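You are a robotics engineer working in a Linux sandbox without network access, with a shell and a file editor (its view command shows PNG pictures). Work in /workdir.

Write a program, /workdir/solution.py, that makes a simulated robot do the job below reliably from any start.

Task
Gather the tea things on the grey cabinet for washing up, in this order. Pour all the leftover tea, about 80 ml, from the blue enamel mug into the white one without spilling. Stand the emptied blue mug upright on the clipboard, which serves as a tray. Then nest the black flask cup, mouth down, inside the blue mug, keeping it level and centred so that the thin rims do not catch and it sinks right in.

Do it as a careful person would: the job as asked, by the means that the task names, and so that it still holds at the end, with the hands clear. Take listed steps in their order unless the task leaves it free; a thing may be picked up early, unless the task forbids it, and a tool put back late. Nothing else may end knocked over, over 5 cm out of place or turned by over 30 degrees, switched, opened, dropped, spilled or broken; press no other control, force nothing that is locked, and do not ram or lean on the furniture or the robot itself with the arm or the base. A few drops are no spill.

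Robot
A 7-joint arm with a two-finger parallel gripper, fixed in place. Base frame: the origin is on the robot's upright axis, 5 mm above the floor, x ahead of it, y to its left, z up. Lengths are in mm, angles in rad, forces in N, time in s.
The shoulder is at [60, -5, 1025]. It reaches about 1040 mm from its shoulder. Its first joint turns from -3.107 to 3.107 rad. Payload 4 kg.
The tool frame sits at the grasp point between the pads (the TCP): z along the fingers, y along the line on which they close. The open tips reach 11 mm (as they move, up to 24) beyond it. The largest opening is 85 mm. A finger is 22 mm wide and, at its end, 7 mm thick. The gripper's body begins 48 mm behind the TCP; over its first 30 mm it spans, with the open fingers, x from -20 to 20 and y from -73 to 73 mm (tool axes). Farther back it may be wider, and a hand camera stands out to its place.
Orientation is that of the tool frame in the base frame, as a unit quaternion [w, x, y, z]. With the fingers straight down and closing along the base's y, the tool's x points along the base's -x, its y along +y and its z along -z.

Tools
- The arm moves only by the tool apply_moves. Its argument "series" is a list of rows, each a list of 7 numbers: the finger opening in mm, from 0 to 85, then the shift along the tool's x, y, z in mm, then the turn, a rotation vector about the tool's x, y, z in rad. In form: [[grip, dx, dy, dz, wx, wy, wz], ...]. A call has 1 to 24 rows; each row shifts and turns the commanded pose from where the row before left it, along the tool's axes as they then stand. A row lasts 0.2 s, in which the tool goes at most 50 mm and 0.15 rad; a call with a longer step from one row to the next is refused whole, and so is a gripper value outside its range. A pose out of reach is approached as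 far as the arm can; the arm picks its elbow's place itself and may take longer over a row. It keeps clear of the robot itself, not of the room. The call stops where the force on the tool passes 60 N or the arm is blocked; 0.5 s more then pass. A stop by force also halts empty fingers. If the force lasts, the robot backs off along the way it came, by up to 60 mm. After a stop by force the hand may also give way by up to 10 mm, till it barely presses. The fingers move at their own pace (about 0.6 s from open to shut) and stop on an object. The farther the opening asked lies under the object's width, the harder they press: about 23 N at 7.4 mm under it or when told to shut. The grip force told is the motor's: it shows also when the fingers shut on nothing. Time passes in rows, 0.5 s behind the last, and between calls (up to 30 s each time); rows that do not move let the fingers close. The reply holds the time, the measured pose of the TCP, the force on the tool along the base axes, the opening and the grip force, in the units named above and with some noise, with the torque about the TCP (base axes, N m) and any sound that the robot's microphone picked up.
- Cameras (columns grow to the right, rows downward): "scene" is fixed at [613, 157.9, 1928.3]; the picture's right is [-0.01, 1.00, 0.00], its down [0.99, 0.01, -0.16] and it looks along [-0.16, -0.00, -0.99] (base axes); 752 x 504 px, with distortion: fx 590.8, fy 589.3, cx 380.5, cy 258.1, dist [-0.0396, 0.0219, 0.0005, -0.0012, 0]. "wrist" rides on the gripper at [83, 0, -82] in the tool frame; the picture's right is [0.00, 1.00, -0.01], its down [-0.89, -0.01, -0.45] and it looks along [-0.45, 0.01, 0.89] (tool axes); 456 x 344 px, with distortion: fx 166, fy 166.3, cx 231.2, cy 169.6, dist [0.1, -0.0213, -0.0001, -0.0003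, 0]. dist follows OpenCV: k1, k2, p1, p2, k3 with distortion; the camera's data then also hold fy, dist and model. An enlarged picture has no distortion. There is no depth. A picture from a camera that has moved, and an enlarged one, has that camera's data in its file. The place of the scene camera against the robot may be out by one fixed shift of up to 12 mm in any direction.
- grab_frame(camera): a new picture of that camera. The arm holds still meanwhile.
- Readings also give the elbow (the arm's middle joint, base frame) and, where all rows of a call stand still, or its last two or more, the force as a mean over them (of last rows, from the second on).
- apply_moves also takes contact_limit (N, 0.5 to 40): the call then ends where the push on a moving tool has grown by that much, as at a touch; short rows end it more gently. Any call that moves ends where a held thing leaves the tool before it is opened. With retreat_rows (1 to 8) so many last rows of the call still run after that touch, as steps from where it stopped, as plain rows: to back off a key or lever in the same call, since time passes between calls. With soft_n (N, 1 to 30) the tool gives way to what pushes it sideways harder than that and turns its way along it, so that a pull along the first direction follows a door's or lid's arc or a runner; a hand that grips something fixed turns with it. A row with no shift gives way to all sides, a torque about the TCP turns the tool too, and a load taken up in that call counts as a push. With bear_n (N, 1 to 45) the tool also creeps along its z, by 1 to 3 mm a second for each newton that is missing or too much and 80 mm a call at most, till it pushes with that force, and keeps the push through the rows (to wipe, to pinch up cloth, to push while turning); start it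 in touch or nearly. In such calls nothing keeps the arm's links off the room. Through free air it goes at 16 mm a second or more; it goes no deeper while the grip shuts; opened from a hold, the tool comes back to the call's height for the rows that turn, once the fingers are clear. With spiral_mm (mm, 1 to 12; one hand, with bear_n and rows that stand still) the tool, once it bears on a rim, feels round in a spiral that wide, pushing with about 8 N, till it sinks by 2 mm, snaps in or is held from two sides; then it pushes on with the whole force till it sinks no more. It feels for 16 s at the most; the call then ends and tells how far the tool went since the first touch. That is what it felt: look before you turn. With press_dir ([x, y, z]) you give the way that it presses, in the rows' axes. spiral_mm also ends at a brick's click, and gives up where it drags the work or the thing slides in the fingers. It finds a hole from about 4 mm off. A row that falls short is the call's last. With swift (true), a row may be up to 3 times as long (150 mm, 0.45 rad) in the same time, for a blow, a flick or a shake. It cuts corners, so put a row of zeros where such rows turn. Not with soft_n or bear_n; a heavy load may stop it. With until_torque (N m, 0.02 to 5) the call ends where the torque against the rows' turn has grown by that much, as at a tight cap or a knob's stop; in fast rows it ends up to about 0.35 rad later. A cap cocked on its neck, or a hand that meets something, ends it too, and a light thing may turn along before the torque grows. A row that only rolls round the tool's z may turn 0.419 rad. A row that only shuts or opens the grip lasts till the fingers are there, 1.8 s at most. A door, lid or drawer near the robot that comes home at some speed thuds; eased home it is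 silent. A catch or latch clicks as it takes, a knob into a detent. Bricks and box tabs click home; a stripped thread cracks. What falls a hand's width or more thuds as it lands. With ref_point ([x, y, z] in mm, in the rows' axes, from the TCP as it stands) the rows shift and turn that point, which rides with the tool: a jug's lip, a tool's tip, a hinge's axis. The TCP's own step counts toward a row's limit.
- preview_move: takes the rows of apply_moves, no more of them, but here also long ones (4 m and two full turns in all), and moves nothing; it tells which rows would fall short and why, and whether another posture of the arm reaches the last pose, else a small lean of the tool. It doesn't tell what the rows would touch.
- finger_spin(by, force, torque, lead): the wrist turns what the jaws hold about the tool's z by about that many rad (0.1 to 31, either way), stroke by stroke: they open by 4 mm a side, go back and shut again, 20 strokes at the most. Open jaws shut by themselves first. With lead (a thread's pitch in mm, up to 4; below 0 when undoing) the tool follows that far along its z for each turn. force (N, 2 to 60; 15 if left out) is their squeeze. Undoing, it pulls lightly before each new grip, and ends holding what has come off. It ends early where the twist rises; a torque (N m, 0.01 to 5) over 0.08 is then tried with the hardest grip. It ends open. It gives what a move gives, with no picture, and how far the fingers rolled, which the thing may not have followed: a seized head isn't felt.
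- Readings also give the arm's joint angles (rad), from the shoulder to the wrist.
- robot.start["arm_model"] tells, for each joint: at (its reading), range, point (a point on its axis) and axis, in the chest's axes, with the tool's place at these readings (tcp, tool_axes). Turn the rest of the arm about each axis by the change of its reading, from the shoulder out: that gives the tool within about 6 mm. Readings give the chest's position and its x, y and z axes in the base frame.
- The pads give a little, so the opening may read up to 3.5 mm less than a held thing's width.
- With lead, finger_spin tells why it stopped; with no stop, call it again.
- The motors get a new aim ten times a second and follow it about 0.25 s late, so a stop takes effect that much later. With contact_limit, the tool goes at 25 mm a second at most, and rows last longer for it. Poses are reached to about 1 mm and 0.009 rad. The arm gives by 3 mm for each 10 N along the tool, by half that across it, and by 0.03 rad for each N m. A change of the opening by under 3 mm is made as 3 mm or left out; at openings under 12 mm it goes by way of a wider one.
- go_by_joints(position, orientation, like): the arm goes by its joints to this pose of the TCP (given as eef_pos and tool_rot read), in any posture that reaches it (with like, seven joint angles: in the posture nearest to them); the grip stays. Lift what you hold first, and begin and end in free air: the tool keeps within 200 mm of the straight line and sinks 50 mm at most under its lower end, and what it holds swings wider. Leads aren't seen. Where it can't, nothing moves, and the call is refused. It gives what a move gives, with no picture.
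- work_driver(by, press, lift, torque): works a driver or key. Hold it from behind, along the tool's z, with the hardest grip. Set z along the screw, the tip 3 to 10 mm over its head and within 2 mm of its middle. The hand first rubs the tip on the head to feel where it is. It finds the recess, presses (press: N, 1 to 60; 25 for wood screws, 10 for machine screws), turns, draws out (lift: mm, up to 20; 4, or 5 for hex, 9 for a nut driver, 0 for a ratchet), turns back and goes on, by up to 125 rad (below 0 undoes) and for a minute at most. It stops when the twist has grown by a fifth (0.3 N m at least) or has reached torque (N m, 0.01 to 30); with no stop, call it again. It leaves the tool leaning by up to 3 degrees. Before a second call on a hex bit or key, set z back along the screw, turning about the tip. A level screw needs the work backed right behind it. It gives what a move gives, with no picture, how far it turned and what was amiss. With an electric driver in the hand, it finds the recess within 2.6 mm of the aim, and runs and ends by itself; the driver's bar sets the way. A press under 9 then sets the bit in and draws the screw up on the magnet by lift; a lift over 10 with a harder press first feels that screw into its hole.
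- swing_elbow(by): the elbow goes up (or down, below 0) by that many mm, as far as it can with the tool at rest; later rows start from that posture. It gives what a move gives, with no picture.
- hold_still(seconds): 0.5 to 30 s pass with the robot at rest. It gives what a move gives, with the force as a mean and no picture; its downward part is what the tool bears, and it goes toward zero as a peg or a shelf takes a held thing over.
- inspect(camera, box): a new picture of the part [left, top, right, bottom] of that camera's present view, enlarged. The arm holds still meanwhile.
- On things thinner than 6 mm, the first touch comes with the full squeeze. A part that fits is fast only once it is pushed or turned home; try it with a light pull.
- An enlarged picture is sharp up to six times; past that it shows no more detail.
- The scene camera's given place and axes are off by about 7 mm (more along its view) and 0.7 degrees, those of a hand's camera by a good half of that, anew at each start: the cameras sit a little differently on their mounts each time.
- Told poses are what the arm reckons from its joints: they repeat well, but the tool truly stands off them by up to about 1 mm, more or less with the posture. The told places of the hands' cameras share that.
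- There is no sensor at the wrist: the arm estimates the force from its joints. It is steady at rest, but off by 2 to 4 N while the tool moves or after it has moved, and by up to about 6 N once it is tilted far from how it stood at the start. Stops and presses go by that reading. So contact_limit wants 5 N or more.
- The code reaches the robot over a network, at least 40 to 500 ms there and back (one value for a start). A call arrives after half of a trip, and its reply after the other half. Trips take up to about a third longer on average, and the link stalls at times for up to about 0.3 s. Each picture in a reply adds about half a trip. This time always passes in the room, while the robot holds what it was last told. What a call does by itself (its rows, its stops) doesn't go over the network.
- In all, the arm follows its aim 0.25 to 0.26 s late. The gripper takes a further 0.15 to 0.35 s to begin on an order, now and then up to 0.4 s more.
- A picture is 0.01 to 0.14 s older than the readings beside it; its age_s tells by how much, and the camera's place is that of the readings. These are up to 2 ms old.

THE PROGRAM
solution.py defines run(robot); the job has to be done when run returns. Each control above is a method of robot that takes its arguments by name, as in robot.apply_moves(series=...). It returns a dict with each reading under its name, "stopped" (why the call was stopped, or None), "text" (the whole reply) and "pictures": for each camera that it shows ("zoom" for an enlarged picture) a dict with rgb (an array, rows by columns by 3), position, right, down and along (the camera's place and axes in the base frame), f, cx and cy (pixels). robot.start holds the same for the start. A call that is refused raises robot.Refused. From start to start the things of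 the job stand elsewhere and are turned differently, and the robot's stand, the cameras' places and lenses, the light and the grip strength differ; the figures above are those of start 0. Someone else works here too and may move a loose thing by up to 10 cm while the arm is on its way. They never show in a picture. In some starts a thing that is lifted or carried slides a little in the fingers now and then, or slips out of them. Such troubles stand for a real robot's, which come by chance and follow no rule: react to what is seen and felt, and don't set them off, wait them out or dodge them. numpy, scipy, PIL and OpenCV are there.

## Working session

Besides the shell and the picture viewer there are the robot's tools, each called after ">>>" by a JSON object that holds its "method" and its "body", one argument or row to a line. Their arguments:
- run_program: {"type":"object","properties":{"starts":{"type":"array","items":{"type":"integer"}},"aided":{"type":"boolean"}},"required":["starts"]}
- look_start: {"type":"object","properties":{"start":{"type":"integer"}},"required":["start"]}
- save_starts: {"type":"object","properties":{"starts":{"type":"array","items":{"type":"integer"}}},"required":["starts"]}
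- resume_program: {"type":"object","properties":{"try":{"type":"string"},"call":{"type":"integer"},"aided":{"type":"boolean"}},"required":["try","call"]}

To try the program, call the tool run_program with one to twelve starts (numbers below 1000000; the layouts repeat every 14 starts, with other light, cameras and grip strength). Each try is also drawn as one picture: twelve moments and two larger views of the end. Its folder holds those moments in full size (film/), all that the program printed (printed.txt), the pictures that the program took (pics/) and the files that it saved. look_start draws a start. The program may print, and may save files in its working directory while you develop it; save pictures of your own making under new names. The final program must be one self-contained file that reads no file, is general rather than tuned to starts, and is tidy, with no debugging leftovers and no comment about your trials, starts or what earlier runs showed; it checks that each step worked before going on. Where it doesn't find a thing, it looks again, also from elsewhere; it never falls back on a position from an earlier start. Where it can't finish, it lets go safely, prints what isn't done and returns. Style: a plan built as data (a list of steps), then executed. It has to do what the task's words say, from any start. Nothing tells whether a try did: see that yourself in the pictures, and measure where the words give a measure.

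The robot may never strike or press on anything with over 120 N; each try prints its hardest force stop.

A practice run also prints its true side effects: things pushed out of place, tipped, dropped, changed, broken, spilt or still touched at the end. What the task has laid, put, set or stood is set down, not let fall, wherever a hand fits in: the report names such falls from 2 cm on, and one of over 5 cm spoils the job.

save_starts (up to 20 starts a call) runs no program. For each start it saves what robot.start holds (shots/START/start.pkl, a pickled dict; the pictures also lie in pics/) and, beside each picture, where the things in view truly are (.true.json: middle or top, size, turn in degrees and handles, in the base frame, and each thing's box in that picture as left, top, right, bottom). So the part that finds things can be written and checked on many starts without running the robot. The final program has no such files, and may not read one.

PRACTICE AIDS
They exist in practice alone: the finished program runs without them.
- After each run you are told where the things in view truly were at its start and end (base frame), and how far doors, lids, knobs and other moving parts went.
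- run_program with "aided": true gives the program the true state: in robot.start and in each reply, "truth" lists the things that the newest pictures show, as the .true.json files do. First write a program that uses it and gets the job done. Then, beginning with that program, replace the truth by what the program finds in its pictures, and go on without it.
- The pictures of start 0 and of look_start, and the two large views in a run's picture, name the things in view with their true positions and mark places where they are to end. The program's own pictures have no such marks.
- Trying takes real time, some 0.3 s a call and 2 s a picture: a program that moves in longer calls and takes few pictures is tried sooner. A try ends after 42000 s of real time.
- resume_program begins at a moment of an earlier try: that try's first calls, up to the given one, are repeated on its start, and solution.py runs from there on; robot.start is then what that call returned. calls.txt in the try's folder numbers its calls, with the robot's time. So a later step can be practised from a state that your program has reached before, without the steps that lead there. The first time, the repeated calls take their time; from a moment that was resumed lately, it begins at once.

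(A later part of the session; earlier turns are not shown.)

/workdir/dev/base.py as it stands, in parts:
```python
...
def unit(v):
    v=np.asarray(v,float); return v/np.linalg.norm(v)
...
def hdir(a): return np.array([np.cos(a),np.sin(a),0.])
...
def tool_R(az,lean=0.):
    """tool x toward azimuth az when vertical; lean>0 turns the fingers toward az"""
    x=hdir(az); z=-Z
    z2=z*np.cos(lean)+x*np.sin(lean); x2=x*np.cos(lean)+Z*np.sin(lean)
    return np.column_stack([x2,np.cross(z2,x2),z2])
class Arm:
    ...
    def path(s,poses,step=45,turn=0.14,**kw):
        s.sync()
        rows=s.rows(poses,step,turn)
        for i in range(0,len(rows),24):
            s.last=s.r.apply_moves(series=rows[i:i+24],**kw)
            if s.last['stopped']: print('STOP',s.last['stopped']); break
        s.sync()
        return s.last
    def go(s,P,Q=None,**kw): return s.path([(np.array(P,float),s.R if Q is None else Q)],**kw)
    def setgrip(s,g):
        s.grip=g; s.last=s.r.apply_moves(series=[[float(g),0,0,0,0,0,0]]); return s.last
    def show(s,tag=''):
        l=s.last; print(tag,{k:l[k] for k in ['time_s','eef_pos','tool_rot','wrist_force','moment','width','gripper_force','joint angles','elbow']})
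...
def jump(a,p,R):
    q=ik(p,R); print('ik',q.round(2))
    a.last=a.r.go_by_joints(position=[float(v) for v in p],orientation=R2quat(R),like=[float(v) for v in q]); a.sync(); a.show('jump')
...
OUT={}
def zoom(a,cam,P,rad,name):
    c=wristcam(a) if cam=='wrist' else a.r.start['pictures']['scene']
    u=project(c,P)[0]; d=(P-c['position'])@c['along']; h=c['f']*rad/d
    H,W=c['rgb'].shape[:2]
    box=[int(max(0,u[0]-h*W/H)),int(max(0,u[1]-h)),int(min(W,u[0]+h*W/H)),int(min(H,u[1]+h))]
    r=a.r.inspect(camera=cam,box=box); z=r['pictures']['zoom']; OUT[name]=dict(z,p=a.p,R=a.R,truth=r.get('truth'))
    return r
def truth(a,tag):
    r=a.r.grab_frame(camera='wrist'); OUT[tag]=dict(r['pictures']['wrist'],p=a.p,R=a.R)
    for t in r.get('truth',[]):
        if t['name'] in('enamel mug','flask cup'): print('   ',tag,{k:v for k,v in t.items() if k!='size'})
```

```bash
cd /workdir/runs/003_start0 && grep -v "flask cup" printed.txt | sed -e "s/'name': 'enamel mug', //; s/'//g; s/\.0,/,/g; s/\.0]/]/g" | cut -c1-270 | head -80; python3 -c "
import pickle,numpy as np
from PIL import Image
o=pickle.load(open('out.pkl','rb'))
ks=[k for k in o if k[0]=='s' and k!='shut']
W=Image.new('RGB',(500*4,335*2))
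for i,k in enumerate(ks): W.paste(Image.fromarray(o[k]['rgb']).resize((500,335)),(i%4*500,i//4*335))
W.save('/workdir/tmp/a.png')
ks=[k for k in o if k not in ks]
W=Image.new('RGB',(456*4,347*4))
for i,k in enumerate(ks): W.paste(Image.fromarray(o[k]['rgb']),(i%4*456,i//4*347))
W.save('/workdir/tmp/b.png')
"
```

```text
ik [ 0.52  0.65  0.    1.03  0.61  1.81 -2.05]
jump {time_s: 3.2, eef_pos: [551.1, 82.8, 1090.4], tool_rot: [-0.242, -0.664, 0.665, -0.241], wrist_force: [-2.4, -0.9, -2.2], moment: [-0.17, 0.04, 0.29], width: 85.2, gripper_force: 0.1, joint angles: [0.517, 0.648, -0.002, 1.026, 0.611, 1.812, -2.046], elbow: [283, 1
    pre {centre: [502, 57, 935], yaw: 122, tilt: 0, foot_top_z: [895, 975], handles: [[472, 106, 946]]}
    pre {centre: [683, 9, 935], yaw: 147, tilt: 0, foot_top_z: [895, 975], handles: [[635, 40, 946]]}
at {time_s: 8.8, eef_pos: [551.1, 44.7, 964.4], tool_rot: [0.242, 0.667, -0.662, 0.242], wrist_force: [-0.8, -0.6, -1.1], moment: [-0.06, 0.16, 0.19], width: 34.8, gripper_force: 0.1, joint angles: [0.471, 0.693, 0.021, 1.363, 0.609, 1.456, -2.204], elbow: [302.1, 116.9
    at {centre: [502, 57, 935], yaw: 122, tilt: 0, foot_top_z: [895, 975], handles: [[472, 106, 946]]}
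    at {centre: [683, 9, 935], yaw: 147, tilt: 0, foot_top_z: [895, 975], handles: [[635, 40, 946]]}
shut {time_s: 10.9, eef_pos: [551.1, 44.6, 967.1], tool_rot: [0.241, 0.669, -0.662, 0.238], wrist_force: [-1.1, -1.7, 2.7], moment: [0.11, 0.47, 0.14], width: 10.8, gripper_force: 22.8, joint angles: [0.466, 0.691, 0.019, 1.354, 0.604, 1.463, -2.19], elbow: [301.9, 116,
still {time_s: 12.8, eef_pos: [551.1, 44.5, 967.1], tool_rot: [0.241, 0.669, -0.662, 0.238], wrist_force: [-1.2, -1.8, 2.9], moment: [0.13, 0.49, 0.14], width: 10.8, gripper_force: 22.7, joint angles: [0.466, 0.691, 0.019, 1.354, 0.602, 1.464, -2.19], elbow: [301.9, 116
    shut {centre: [507, 55, 936], yaw: 121, tilt: 2, foot_top_z: [893, 979], handles: [[477, 104, 945]]}
    shut {centre: [683, 9, 935], yaw: 147, tilt: 0, foot_top_z: [895, 975], handles: [[635, 40, 946]]}
lift {time_s: 15, eef_pos: [551, 45, 982.6], tool_rot: [-0.244, -0.662, 0.664, -0.247], wrist_force: [-1, -1.4, -3.5], moment: [-0.09, 0.09, 0.1], width: 10, gripper_force: 22.6, joint angles: [0.48, 0.677, 0.03, 1.335, 0.611, 1.497, -2.19], elbow: [297, 116.9, 1351.9]}
still {time_s: 17, eef_pos: [550.8, 44.7, 982.4], tool_rot: [-0.244, -0.662, 0.664, -0.247], wrist_force: [-1.1, -1.5, -3.6], moment: [-0.09, 0.09, 0.09], width: 10, gripper_force: 23.2, joint angles: [0.48, 0.677, 0.03, 1.335, 0.609, 1.497, -2.19], elbow: [297, 116.9, 
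    lift {centre: [508, 54, 949], yaw: 120, tilt: 6, foot_top_z: [903, 996], handles: [[479, 104, 955]]}
    lift {centre: [683, 9, 935], yaw: 147, tilt: 0, foot_top_z: [895, 975], handles: [[635, 40, 946]]}
p0 {time_s: 21.4, eef_pos: [706.5, 92.2, 984.6], tool_rot: [-0.24, -0.663, 0.666, -0.243], wrist_force: [-2.4, 0.1, -4.9], moment: [-0.38, 0.05, 0.36], width: 10, gripper_force: 23.1, joint angles: [0.422, 1.285, 0.087, 0.031, 0.63, 2.032, -1.733], elbow: [430.1, 161, 1
t30 {time_s: 24.2, eef_pos: [706.3, 92.5, 985], tool_rot: [-0.24, -0.663, 0.666, -0.243], wrist_force: [-2.3, -0.1, -4.9], moment: [-0.37, 0.07, 0.34], width: 10, gripper_force: 23.1, joint angles: [0.424, 1.283, 0.087, 0.033, 0.63, 2.032, -1.735], elbow: [429.9, 160.8,
[ 0.2   1.17  0.    0.    0.19  2.   -1.7 ]
    t30 {centre: [664, 102, 952], yaw: 120, tilt: 5, foot_top_z: [906, 999], handles: [[635, 152, 958]]}
    t30 {centre: [712, 0, 935], yaw: 127, tilt: 0, foot_top_z: [895, 975], handles: [[678, 45, 946]]}
t50 {time_s: 31.1, eef_pos: [716.8, 87.2, 998.4], tool_rot: [-0.156, -0.688, 0.69, -0.164], wrist_force: [-1.9, -1, -3.8], moment: [-0.1, -0.09, 0.22], width: 10, gripper_force: 22.5, joint angles: [0.326, 1.215, -0.229, 0.028, 0.707, 2.002, -1.723], elbow: [434.9, 121,
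[ 0.01  1.14  0.    0.   -0.19  1.99 -1.66]
    t50 {centre: [675, 105, 969], yaw: 120, tilt: 12, foot_top_z: [915, 1022], handles: [[645, 151, 986]]}
    t50 {centre: [712, 0, 935], yaw: 127, tilt: 0, foot_top_z: [895, 975], handles: [[678, 45, 946]]}
t60 {time_s: 45.1, eef_pos: [731.4, 61, 1027.3], tool_rot: [0.064, -0.704, 0.705, 0.055], wrist_force: [1.1, 1.9, -2.5], moment: [-0.25, 0.18, 0.05], width: 10, gripper_force: 22.6, joint angles: [0.012, 1.131, 0.005, 0.019, -0.188, 1.97, -1.656], elbow: [441, -1.1, 120
[-0.08  1.16  0.    0.   -0.38  1.99 -1.65]
    t60 {centre: [689, 92, 1013], yaw: 129, tilt: 46, foot_top_z: [933, 1094], handles: [[659, 120, 1054]]}
    t60 {centre: [712, 0, 935], yaw: 127, tilt: 0, foot_top_z: [895, 975], handles: [[678, 45, 946]]}
t70 {time_s: 53, eef_pos: [733.1, 51.5, 1031.8], tool_rot: [0.132, -0.695, 0.696, 0.126], wrist_force: [1.2, 1.6, -1.3], moment: [-0.12, 0.08, 0.01], width: 10, gripper_force: 22.9, joint angles: [-0.086, 1.141, 0.447, 0.017, -0.843, 1.979, -1.641], elbow: [442.1, -38.3
[-0.16  1.19  0.    0.   -0.57  1.98 -1.63]
    t70 {centre: [691, 85, 1024], yaw: 136, tilt: 58, foot_top_z: [942, 1107], handles: [[661, 104, 1070]]}
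    t70 {centre: [712, 0, 935], yaw: 127, tilt: 0, foot_top_z: [895, 975], handles: [[678, 45, 946]]}
t80 {time_s: 60.9, eef_pos: [735.4, 34.9, 1034.7], tool_rot: [0.243, -0.664, 0.665, 0.238], wrist_force: [-2.1, 1.5, -0.2], moment: [-0.23, -0.3, -0.17], width: 10, gripper_force: 22.7, joint angles: [-0.225, 1.21, 0.923, 0.017, -1.667, 1.983, -1.621], elbow: [444.1, -9
[-0.24  1.23  0.    0.   -0.75  1.98 -1.62]
    t80 {centre: [693, 69, 1039], yaw: 155, tilt: 76, foot_top_z: [959, 1119], handles: [[663, 72, 1088]]}
    t80 {centre: [712, 0, 935], yaw: 127, tilt: 0, foot_top_z: [895, 975], handles: [[678, 45, 946]]}
t90 {time_s: 67.5, eef_pos: [735, 27.4, 1033.3], tool_rot: [-0.296, 0.643, -0.642, -0.293], wrist_force: [-0.8, 1.3, 0.7], moment: [-0.27, -0.13, -0.12], width: 10, gripper_force: 23, joint angles: [-0.255, 1.257, 1.326, 0.075, -2.218, 2.004, -1.59], elbow: [447, -111, 
[-0.3   1.29  0.    0.   -0.92  1.98 -1.61]
    t90 {centre: [693, 59, 1043], yaw: 169, tilt: 86, foot_top_z: [968, 1118], handles: [[663, 54, 1092]]}
    t90 {centre: [712, 0, 935], yaw: 127, tilt: 0, foot_top_z: [895, 975], handles: [[678, 45, 946]]}
t100 {time_s: 73.7, eef_pos: [734.3, 17.1, 1035.3], tool_rot: [0.358, -0.609, 0.614, 0.352], wrist_force: [-1.3, 1.9, 0.6], moment: [-0.17, -0.28, -0.15], width: 10, gripper_force: 22.8, joint angles: [-0.323, 1.328, 1.59, 0.042, -2.684, 1.997, -1.611], elbow: [444.8, -
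[-0.36  1.35  0.    0.   -1.09  1.99 -1.6 ]
    t100 {centre: [692, 47, 1051], yaw: -173, tilt: 97, foot_top_z: [975, 1128], handles: [[663, 33, 1099]]}
    t100 {centre: [712, 0, 935], yaw: 127, tilt: 0, foot_top_z: [895, 975], handles: [[678, 45, 946]]}
t110 {time_s: 77.8, eef_pos: [734.3, 17.1, 1035.3], tool_rot: [0.358, -0.609, 0.614, 0.352], wrist_force: [-1.3, 1.8, 0.5], moment: [-0.13, -0.29, -0.15], width: 10, gripper_force: 23, joint angles: [-0.323, 1.328, 1.59, 0.042, -2.684, 1.997, -1.611], elbow: [444.8, -14
[-0.4   1.41  0.    0.   -1.26  2.   -1.59]
    t110 {centre: [692, 47, 1051], yaw: -173, tilt: 97, foot_top_z: [975, 1128], handles: [[663, 33, 1099]]}
    t110 {centre: [712, 0, 935], yaw: 127, tilt: 0, foot_top_z: [895, 975], handles: [[678, 45, 946]]}
    back {centre: [692, 45, 1052], yaw: -171, tilt: 98, foot_top_z: [975, 1129], handles: [[662, 30, 1099]]}
    back {centre: [712, 0, 935], yaw: 127, tilt: 0, foot_top_z: [895, 975], handles: [[678, 45, 946]]}
back {time_s: 80.1, eef_pos: [734.1, 15.7, 1035.4], tool_rot: [0.366, -0.605, 0.609, 0.36], wrist_force: [-1.4, 2, 1.1], moment: [-0.18, -0.22, -0.13], width: 10, gripper_force: 22.3, joint angles: [-0.325, 1.339, 1.576, 0.058, -2.693, 2.004, -1.604], elbow: [445.8, -14
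    over {centre: [454, 401, 956], yaw: 160, tilt: 6, foot_top_z: [910, 1003], handles: [[400, 420, 962]]}
    over {centre: [712, 0, 935], yaw: 127, tilt: 0, foot_top_z: [895, 975], handles: [[678, 45, 946]]}
STOP stopped in row 9: the force on the tool changed by as much as was asked; the commanded pose now lies on the rows line, as far along as the tool got
time_s: 94.6
eef_pos: [493.1, 422.4, 973.4]
tool_rot: [0.148, 0.853, -0.395, 0.307]
wrist_force: [-0.5, -0.9, -1.2]
moment: [-0.2, 0.09, 0.17]
width: 10.0
gripper_force: 22.5
joint angles: [1.316, 1.007, 0.714, 0.817, 0.099, 1.574, -1.717]
elbow: [157.1, 344, 1246.1]
joints allow a turn about the tools z of: [1.571, -5.061]
chest position: [-0.1, 0.1, 1024.7]
chest axes: [[1, 0, 0], [0, 1, 0], [0, 0, 1]]
stopped in row 9: the force on the tool changed by as much as was asked; the commanded pose now lies on the rows line, as far along as the tool got
    down {centre: [455, 402, 941], yaw: 161, tilt: 5, foot_top_z: [896, 986], handles: [[400, 421, 947]]}
    down {centre: [712, 0, 935], yaw: 127, tilt: 0, foot_top_z: [895, 975], handles: [[678, 45, 946]]}
    open {centre: [458, 401, 940], yaw: 163, tilt: 0, foot_top_z: [900, 980], handles: [[404, 418, 951]]}
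    open {centre: [712, 0, 935], yaw: 127, tilt: 0, foot_top_z: [895, 975], handles: [[678, 45, 946]]}
    off {centre: [458, 401, 940], yaw: 163, tilt: 0, foot_top_z: [900, 980], handles: [[404, 418, 951]]}
    off {centre: [712, 0, 935], yaw: 127, tilt: 0, foot_top_z: [895, 975], handles: [[678, 45, 946]]}
```

View /workdir/tmp/a.png

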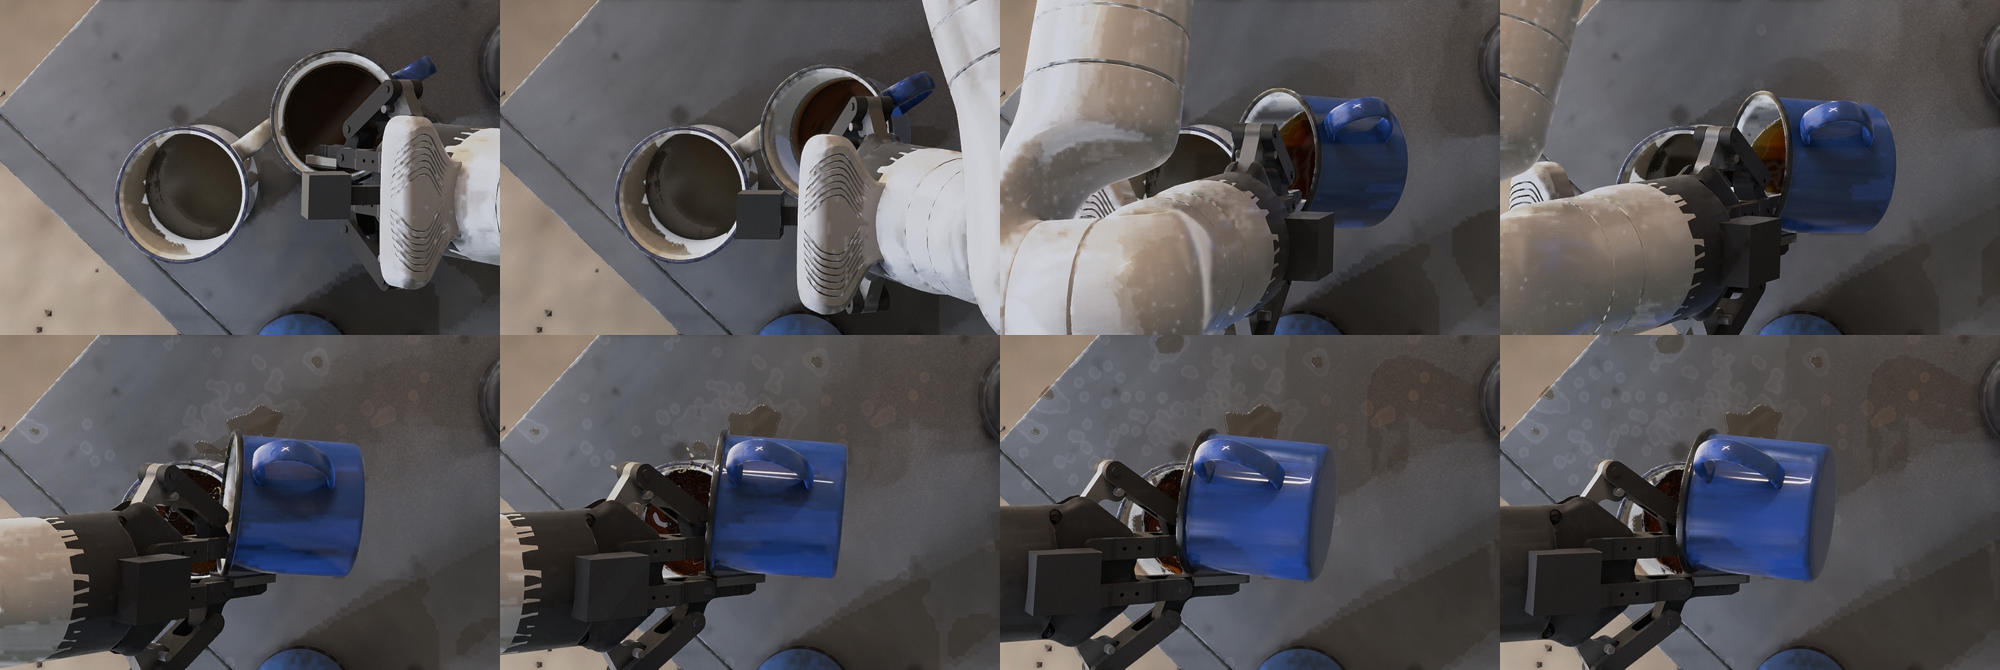

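View /workdir/tmp/b.png

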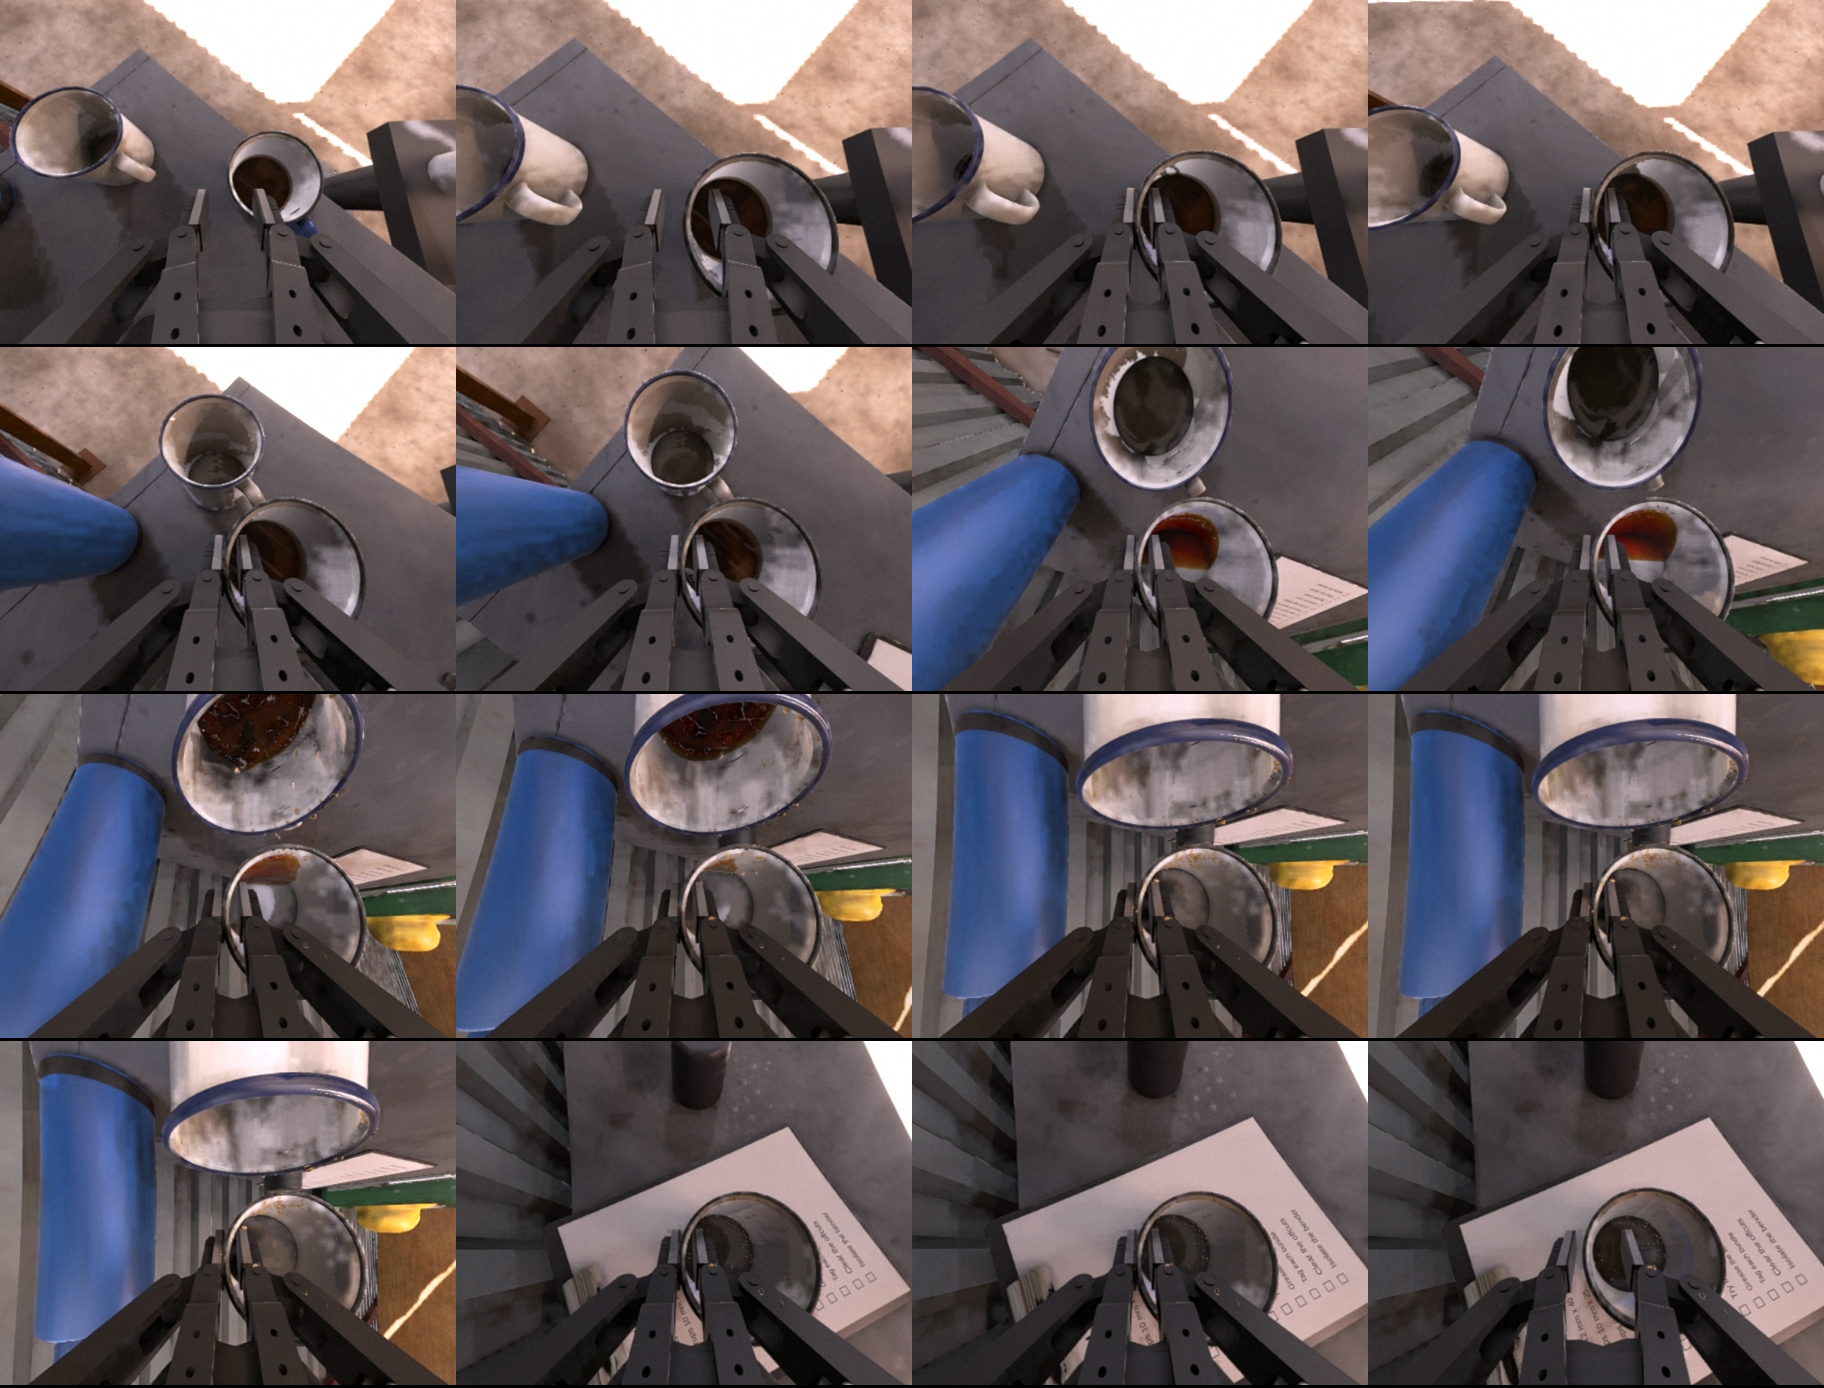

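```bash
cd /workdir && cat > tmp/tri.py <<'EOF'
import sys; sys.path.insert(0,'/workdir/dev')
from base import *
def cam(i): return pickle.load(open(f'shots/{i}/start.pkl','rb'))['pictures']['scene']
def ray(c,u):
    K=np.array([[c['f'],0,c['cx']],[0,c['fy'],c['cy']],[0,0,1]])
    x,y=cv2.undistortPoints(np.array([[u]],float),K,c['dist'])[0,0]
    return unit(c['along']+x*c['right']+y*c['down'])
def tri(*obs):
    A=0;b=0
    for i,u in obs:
        c=cam(i);d=ray(c,u);M=np.eye(3)-np.outer(d,d);A=A+M;b=b+M@c['position']
    return np.linalg.solve(A,b)
def onz(i,u,z):
    c=cam(i);d=ray(c,u);return c['position']+d*(z-c['position'][2])/d[2]
FL=onz(2,(176,293),899);FR=onz(2,(625,481),899);BR=onz(2,(703,215),899)
print(FL,FR,BR,np.linalg.norm(FL-FR),np.linalg.norm(FR-BR))
u=unit(FL-FR);n=unit(BR-FR)
f=lambda p:print(p.round(), 'beyond left',round((p-FL)@u),'from front',round((p-FL)@n))
f(tri((2,(186,54)),(16,(617,173))));f(tri((2,(100,258)),(16,(474,88))))
for z in (900,1000,1100): f(onz(16,(466,42),z));f(onz(16,(655,137),z)); f(onz(2,(28,233),z))
f(np.zeros(3))
EOF
python3 tmp/tri.py
cat > dev/e3.py <<'EOF'
def run(robot):
    a=Arm(robot); things=robot.start['truth']
    def axis(t):
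        p=np.array(t['centre'])-15*hdir(np.radians(t['yaw'])); p[2]=t['foot_top_z'][1]; return p
    Wm=axis(things[1]); C=np.array(things[3]['centre']); C[2]=things[3]['foot_top_z'][0]+66.4
    R=tool_R(np.radians(-90))
    jump(a,C+Z*80,R)
    for dz in [22,19,16,13,10,6,0,-15,-35]:
        a.go(C+Z*dz,R,step=10); a.setgrip(55); print(dz,a.last['eef_pos'][2]-C[2],a.last['width'],a.last['gripper_force'],a.last['wrist_force'])
        if dz in(16,10,6): zoom(a,'wrist',C,60,f'z{dz}')
        a.setgrip(85)
    a.go(C+Z*6,R,step=10); truth(a,'before'); a.setgrip(0); a.show(); a.go(C+Z*110,R,step=10); a.show(); truth(a,'lift')
    a.go(Wm+Z*90-R[:,0]*75,R); truth(a,'short'); zoom(a,'wrist',Wm,70,'zshort')
    a.go(Wm+Z*90,R); truth(a,'over'); zoom(a,'wrist',Wm+Z*30,70,'zover')
    a.go(Wm+Z*5,R,step=4,contact_limit=6); a.show(); print(a.p-Wm); truth(a,'in'); zoom(a,'wrist',Wm,60,'zin')
    a.go(a.p+Z*2); a.setgrip(85); print(a.last['text']); truth(a,'open'); a.go(Wm+Z*70); zoom(a,'wrist',Wm,60,'zend'); zoom(a,'scene',Wm,60,'send')
    pickle.dump(OUT,open('out.pkl','wb'))
EOF
cat dev/base.py dev/e3.py > solution.py
cat > dev/sheet.py <<'EOF'
import pickle,sys,re
from PIL import Image,ImageDraw
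o=pickle.load(open(sys.argv[1]+'/out.pkl','rb'))
ks=[k for k in o if re.search(sys.argv[2] if len(sys.argv)>2 else '',k)]
W=Image.new('RGB',(456*4,347*((len(ks)+3)//4)))
for i,k in enumerate(ks):
    im=Image.fromarray(o[k]['rgb']); im.thumbnail((456,347)); ImageDraw.Draw(im).text((3,3),k,fill=(255,255,0)); W.paste(im,(i%4*456,i//4*347))
W.save('/workdir/tmp/a.png')
EOF
```

```text
[124.63384739 300.1389799  899.        ] [ 665.25000355 -191.15497756  899.        ] [963.61000972 136.43868218 899.        ] 730.5036488189029 443.0985208513809
[255. 693. 914.] beyond left 168 from front 378
[-19. 446. 809.] beyond left 205 from front 11
[-102.  445.  900.] beyond left 265 from front -46
[186. 799. 900.] beyond left 290 from front 411
[-79. 478. 900.] beyond left 270 from front -6
[ -44.  423. 1000.] beyond left 208 from front -23
[ 223.  751. 1000.] beyond left 231 from front 399
[ -37.  431. 1000.] beyond left 207 from front -12
[  14.  402. 1100.] beyond left 150 from front 0
[ 259.  703. 1100.] beyond left 171 from front 388
[   6.  383. 1100.] beyond left 144 from front -18
[0. 0. 0.] beyond left -110 from front -306
```

>>> {"method": "run_program", "body": {
  "starts": [7],
  "aided": true
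}}

```text
start 7: the program ran to its end; ended at 60 s after 51 calls; force stops 0; side effects: none; picture: runs/004_start7/film.png
truly, at the start (base frame, mm): enamel mug middle [488.0, 110.0, 934.0], turned 37.0 degrees; enamel mug middle [605.0, -38.0, 934.0], turned 6.0 degrees; clipboard middle [405.0, 378.0, 902.0], turned 143.0 degrees; flask cup middle [625.0, 263.0, 927.0], turned 155.0 degrees
truly, at the end (base frame, mm): enamel mug middle [488.0, 110.0, 934.0], turned 37.0 degrees; enamel mug middle [606.0, -38.0, 934.0], turned 5.0 degrees; clipboard middle [405.0, 378.0, 902.0], turned 143.0 degrees; flask cup middle [591.0, -40.0, 931.0], turned 157.0 degrees; vacuum flask middle [881.0, 79.0, 1020.0], turned 133.0 degrees
name': 'enamel mug', 'centre': [605.0, -38.0, 934.0], 'yaw': 6.0, 'tilt': 0, 'foot_top_z': [894.0, 974.0], 'handles': [[662.0, -33.0, 945.0]]}
    short {'name': 'flask cup', 'centre': [589.0, 36.0, 1024.0], 'yaw': 154.0, 'tilt': 0, 'foot_top_z': [991.0, 1057.0]}
    over {'name': 'enamel mug', 'centre': [488.0, 110.0, 934.0], 'yaw': 37.0, 'tilt': 0, 'foot_top_z': [894.0, 974.0], 'handles': [[533.0, 144.0, 945.0]]}
    over {'name': 'enamel mug', 'centre': [605.0, -38.0, 934.0], 'yaw': 6.0, 'tilt': 0, 'foot_top_z': [894.0, 974.0], 'handles': [[662.0, -33.0, 945.0]]}
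    over {'name': 'flask cup', 'centre': [590.0, -40.0, 1023.0], 'yaw': 154.0, 'tilt': 0, 'foot_top_z': [989.0, 1056.0]}
STOP stopped in row 21: the force on the tool changed by as much as was asked; the commanded pose now lies on the row's line, as far along as the tool got
 {'time_s': 56.9, 'eef_pos': [590.7, -40.3, 989.7], 'tool_rot': [-0.001, -0.706, 0.708, -0.002], 'wrist_force': [-0.3, 1.0, 2.0], 'moment': [-0.2, -0.07, 0.13], 'width': 69.3, 'gripper_force': 37.2, 'joint angles': [-0.038, 0.571, 0.065, 1.257, -0.031, 1.314, -1.471], 'elbow': [287.1, -14.0, 1379.1]}
[ 0.61782843 -0.73207305 15.7       ]
    in {'name': 'enamel mug', 'centre': [488.0, 110.0, 934.0], 'yaw': 37.0, 'tilt': 0, 'foot_top_z': [894.0, 974.0], 'handles': [[533.0, 144.0, 945.0]]}
    in {'name': 'enamel mug', 'centre': [606.0, -38.0, 934.0], 'yaw': 6.0, 'tilt': 0, 'foot_top_z': [894.0, 974.0], 'handles': [[662.0, -33.0, 945.0]]}
    in {'name': 'flask cup', 'centre': [591.0, -40.0, 949.0], 'yaw': 154.0, 'tilt': 0, 'foot_top_z': [916.0, 982.0]}
time_s: 59.0
eef_pos: [590.5, -40.0, 991.1]
tool_rot: [-0.001, 0.708, -0.706, 0.001]
wrist_force: [-1.0, 1.1, 1.2]
mean force: [-0.65, 1.2, 0.9]
moment: [-0.13, -0.14, 0.03]
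width: 85.3
gripper_force: 0.1
joint angles: [-0.042, 0.569, 0.063, 1.255, -0.035, 1.316, -1.464]
elbow: [286.0, -14.9, 1378.9]
joints allow a turn about the tool's z of: [2.269, -5.236]
chest position: [-0.0, 0.1, 1024.8]
chest axes: [[1.0, 0.0, 0.0], [0.0, 1.0, 0.0], [0.0, 0.0, 1.0]]
    open {'name': 'enamel mug', 'centre': [488.0, 110.0, 934.0], 'yaw': 37.0, 'tilt': 0, 'foot_top_z': [894.0, 974.0], 'handles': [[533.0, 144.0, 945.0]]}
    open {'name': 'enamel mug', 'centre': [606.0, -38.0, 934.0], 'yaw': 5.0, 'tilt': 0, 'foot_top_z': [894.0, 974.0], 'handles': [[663.0, -33.0, 945.0]]}
    open {'name': 'flask cup', 'centre': [591.0, -40.0, 931.0], 'yaw': 157.0, 'tilt': 0, 'foot_top_z': [898.0, 964.0]}
```

```bash
cd /workdir && grep -v "enamel" runs/004_start7/printed.txt | cut -c1-220 | head -15; python3 dev/sheet.py runs/004_start7 '^(z|s|over|lift)'
```

```text
ik [ 0.44  0.83  0.    0.6  -0.    1.71 -2.01]
jump {'time_s': 12.1, 'eef_pos': [624.6, 262.7, 1039.9], 'tool_rot': [0.001, 0.707, -0.707, 0.001], 'wrist_force': [-2.3, 0.9, -1.0], 'moment': [-0.07, -0.33, -0.03], 'width': 85.3, 'gripper_force': 0.0, 'joint angles': 
22 22.200000000000045 55.1 0.1 [-1.1, 0.4, 0.7]
19 19.200000000000045 55.1 0.0 [-2.7, 1.7, 1.6]
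16 18.300000000000068 55.1 0.0 [-0.4, 2.4, 5.2]
13 18.300000000000068 55.7 1.6 [-2.4, 0.0, 7.6]
10 7.300000000000068 69.3 38.2 [0.0, 0.7, 5.2]
6 7.2000000000000455 69.3 37.7 [-1.7, 1.0, 2.9]
0 0.20000000000004547 73.7 38.2 [-1.4, 1.5, 0.8]
-15 -15.399999999999977 73.7 38.1 [-1.3, -0.4, 1.2]
-35 -34.299999999999955 73.7 37.8 [-2.2, 1.9, 0.4]
    before {'name': 'flask cup', 'centre': [624.0, 264.0, 927.0], 'yaw': 155.0, 'tilt': 0, 'foot_top_z': [894.0, 960.0]}
 {'time_s': 46.2, 'eef_pos': [625.0, 263.1, 967.4], 'tool_rot': [-0.001, 0.708, -0.706, 0.0], 'wrist_force': [-0.8, 2.3, 3.1], 'moment': [-0.34, -0.1, 0.1], 'width': 69.3, 'gripper_force': 37.8, 'joint angles': [0.445, 0
 {'time_s': 48.9, 'eef_pos': [625.1, 262.5, 1069.1], 'tool_rot': [0.0, 0.707, -0.707, 0.0], 'wrist_force': [-3.7, 1.4, 2.8], 'moment': [-0.12, -0.46, 0.11], 'width': 69.3, 'gripper_force': 37.9, 'joint angles': [0.443, 0
    lift {'name': 'flask cup', 'centre': [625.0, 263.0, 1028.0], 'yaw': 155.0, 'tilt': 0, 'foot_top_z': [995.0, 1061.0]}
```

View /workdir/tmp/a.png

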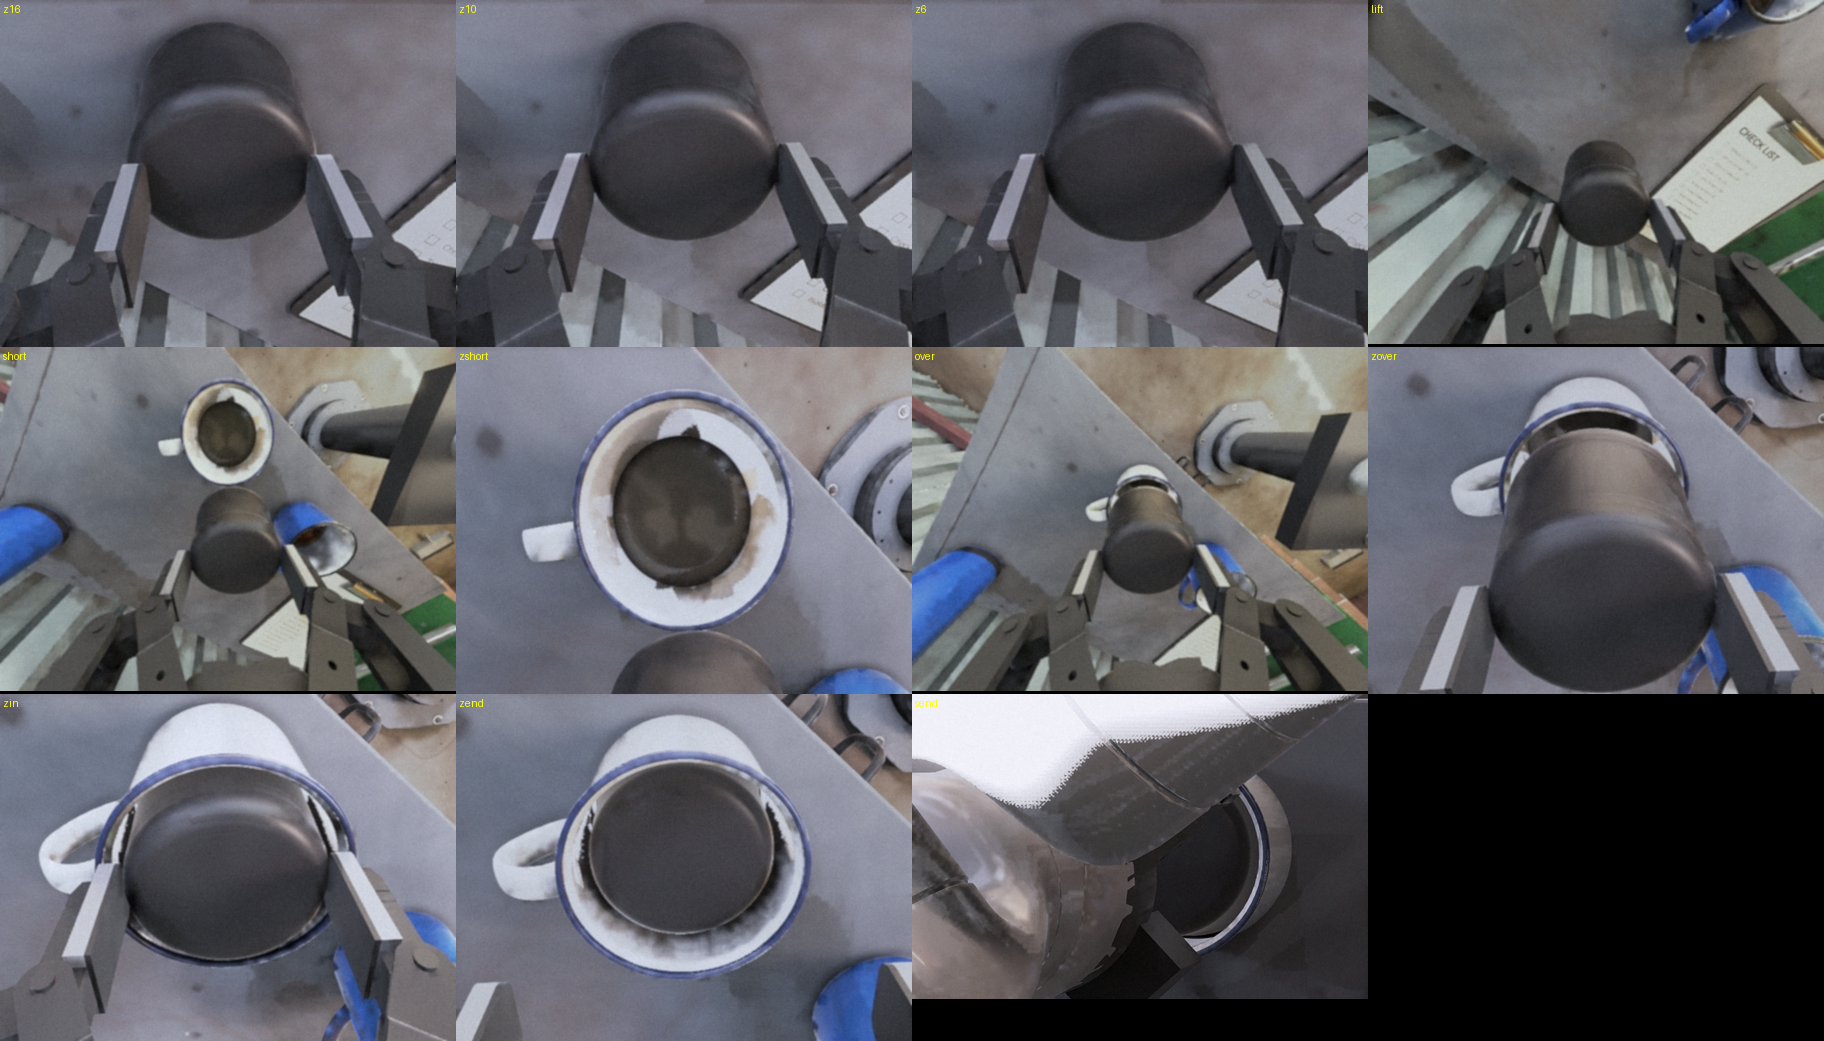

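>>> {"method": "save_starts", "body": {
  "starts": [20,21,22,23,24,25,26,27,28,29,30,31,32,33,34,35,36,37,38,39]
}}

```text
shots/20: start.pkl, pics/000_scene.true.json, pics/000_wrist.true.json
shots/21: start.pkl, pics/000_scene.true.json, pics/000_wrist.true.json
shots/22: start.pkl, pics/000_scene.true.json, pics/000_wrist.true.json
shots/23: start.pkl, pics/000_scene.true.json, pics/000_wrist.true.json
shots/24: start.pkl, pics/000_scene.true.json, pics/000_wrist.true.json
shots/25: start.pkl, pics/000_scene.true.json, pics/000_wrist.true.json
shots/26: start.pkl, pics/000_scene.true.json, pics/000_wrist.true.json
shots/27: start.pkl, pics/000_scene.true.json, pics/000_wrist.true.json
shots/28: start.pkl, pics/000_scene.true.json, pics/000_wrist.true.json
shots/29: start.pkl, pics/000_scene.true.json, pics/000_wrist.true.json
shots/30: start.pkl, pics/000_scene.true.json, pics/000_wrist.true.json
shots/31: start.pkl, pics/000_scene.true.json, pics/000_wrist.true.json
shots/32: start.pkl, pics/000_scene.true.json, pics/000_wrist.true.json
shots/33: start.pkl, pics/000_scene.true.json, pics/000_wrist.true.json
shots/34: start.pkl, pics/000_scene.true.json, pics/000_wrist.true.json
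shots/35: start.pkl, pics/000_scene.true.json, pics/000_wrist.true.json
shots/36: start.pkl, pics/000_scene.true.json, pics/000_wrist.true.json
shots/37: start.pkl, pics/000_scene.true.json, pics/000_wrist.true.json
shots/38: start.pkl, pics/000_scene.true.json, pics/000_wrist.true.json
shots/39: start.pkl, pics/000_scene.true.json, pics/000_wrist.true.json
```

>>> {"method": "save_starts", "body": {
  "starts": [40,41,42,43,44,45,46,47,48,49,50,51,52,53,54,55,56,57,58,59]
}}

```text
shots/40: start.pkl, pics/000_scene.true.json, pics/000_wrist.true.json
shots/41: start.pkl, pics/000_scene.true.json, pics/000_wrist.true.json
shots/42: start.pkl, pics/000_scene.true.json, pics/000_wrist.true.json
shots/43: start.pkl, pics/000_scene.true.json, pics/000_wrist.true.json
shots/44: start.pkl, pics/000_scene.true.json, pics/000_wrist.true.json
shots/45: start.pkl, pics/000_scene.true.json, pics/000_wrist.true.json
shots/46: start.pkl, pics/000_scene.true.json, pics/000_wrist.true.json
shots/47: start.pkl, pics/000_scene.true.json, pics/000_wrist.true.json
shots/48: start.pkl, pics/000_scene.true.json, pics/000_wrist.true.json
shots/49: start.pkl, pics/000_scene.true.json, pics/000_wrist.true.json
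shots/50: start.pkl, pics/000_scene.true.json, pics/000_wrist.true.json
shots/51: start.pkl, pics/000_scene.true.json, pics/000_wrist.true.json
shots/52: start.pkl, pics/000_scene.true.json, pics/000_wrist.true.json
shots/53: start.pkl, pics/000_scene.true.json, pics/000_wrist.true.json
shots/54: start.pkl, pics/000_scene.true.json, pics/000_wrist.true.json
shots/55: start.pkl, pics/000_scene.true.json, pics/000_wrist.true.json
shots/56: start.pkl, pics/000_scene.true.json, pics/000_wrist.true.json
shots/57: start.pkl, pics/000_scene.true.json, pics/000_wrist.true.json
shots/58: start.pkl, pics/000_scene.true.json, pics/000_wrist.true.json
shots/59: start.pkl, pics/000_scene.true.json, pics/000_wrist.true.json
```

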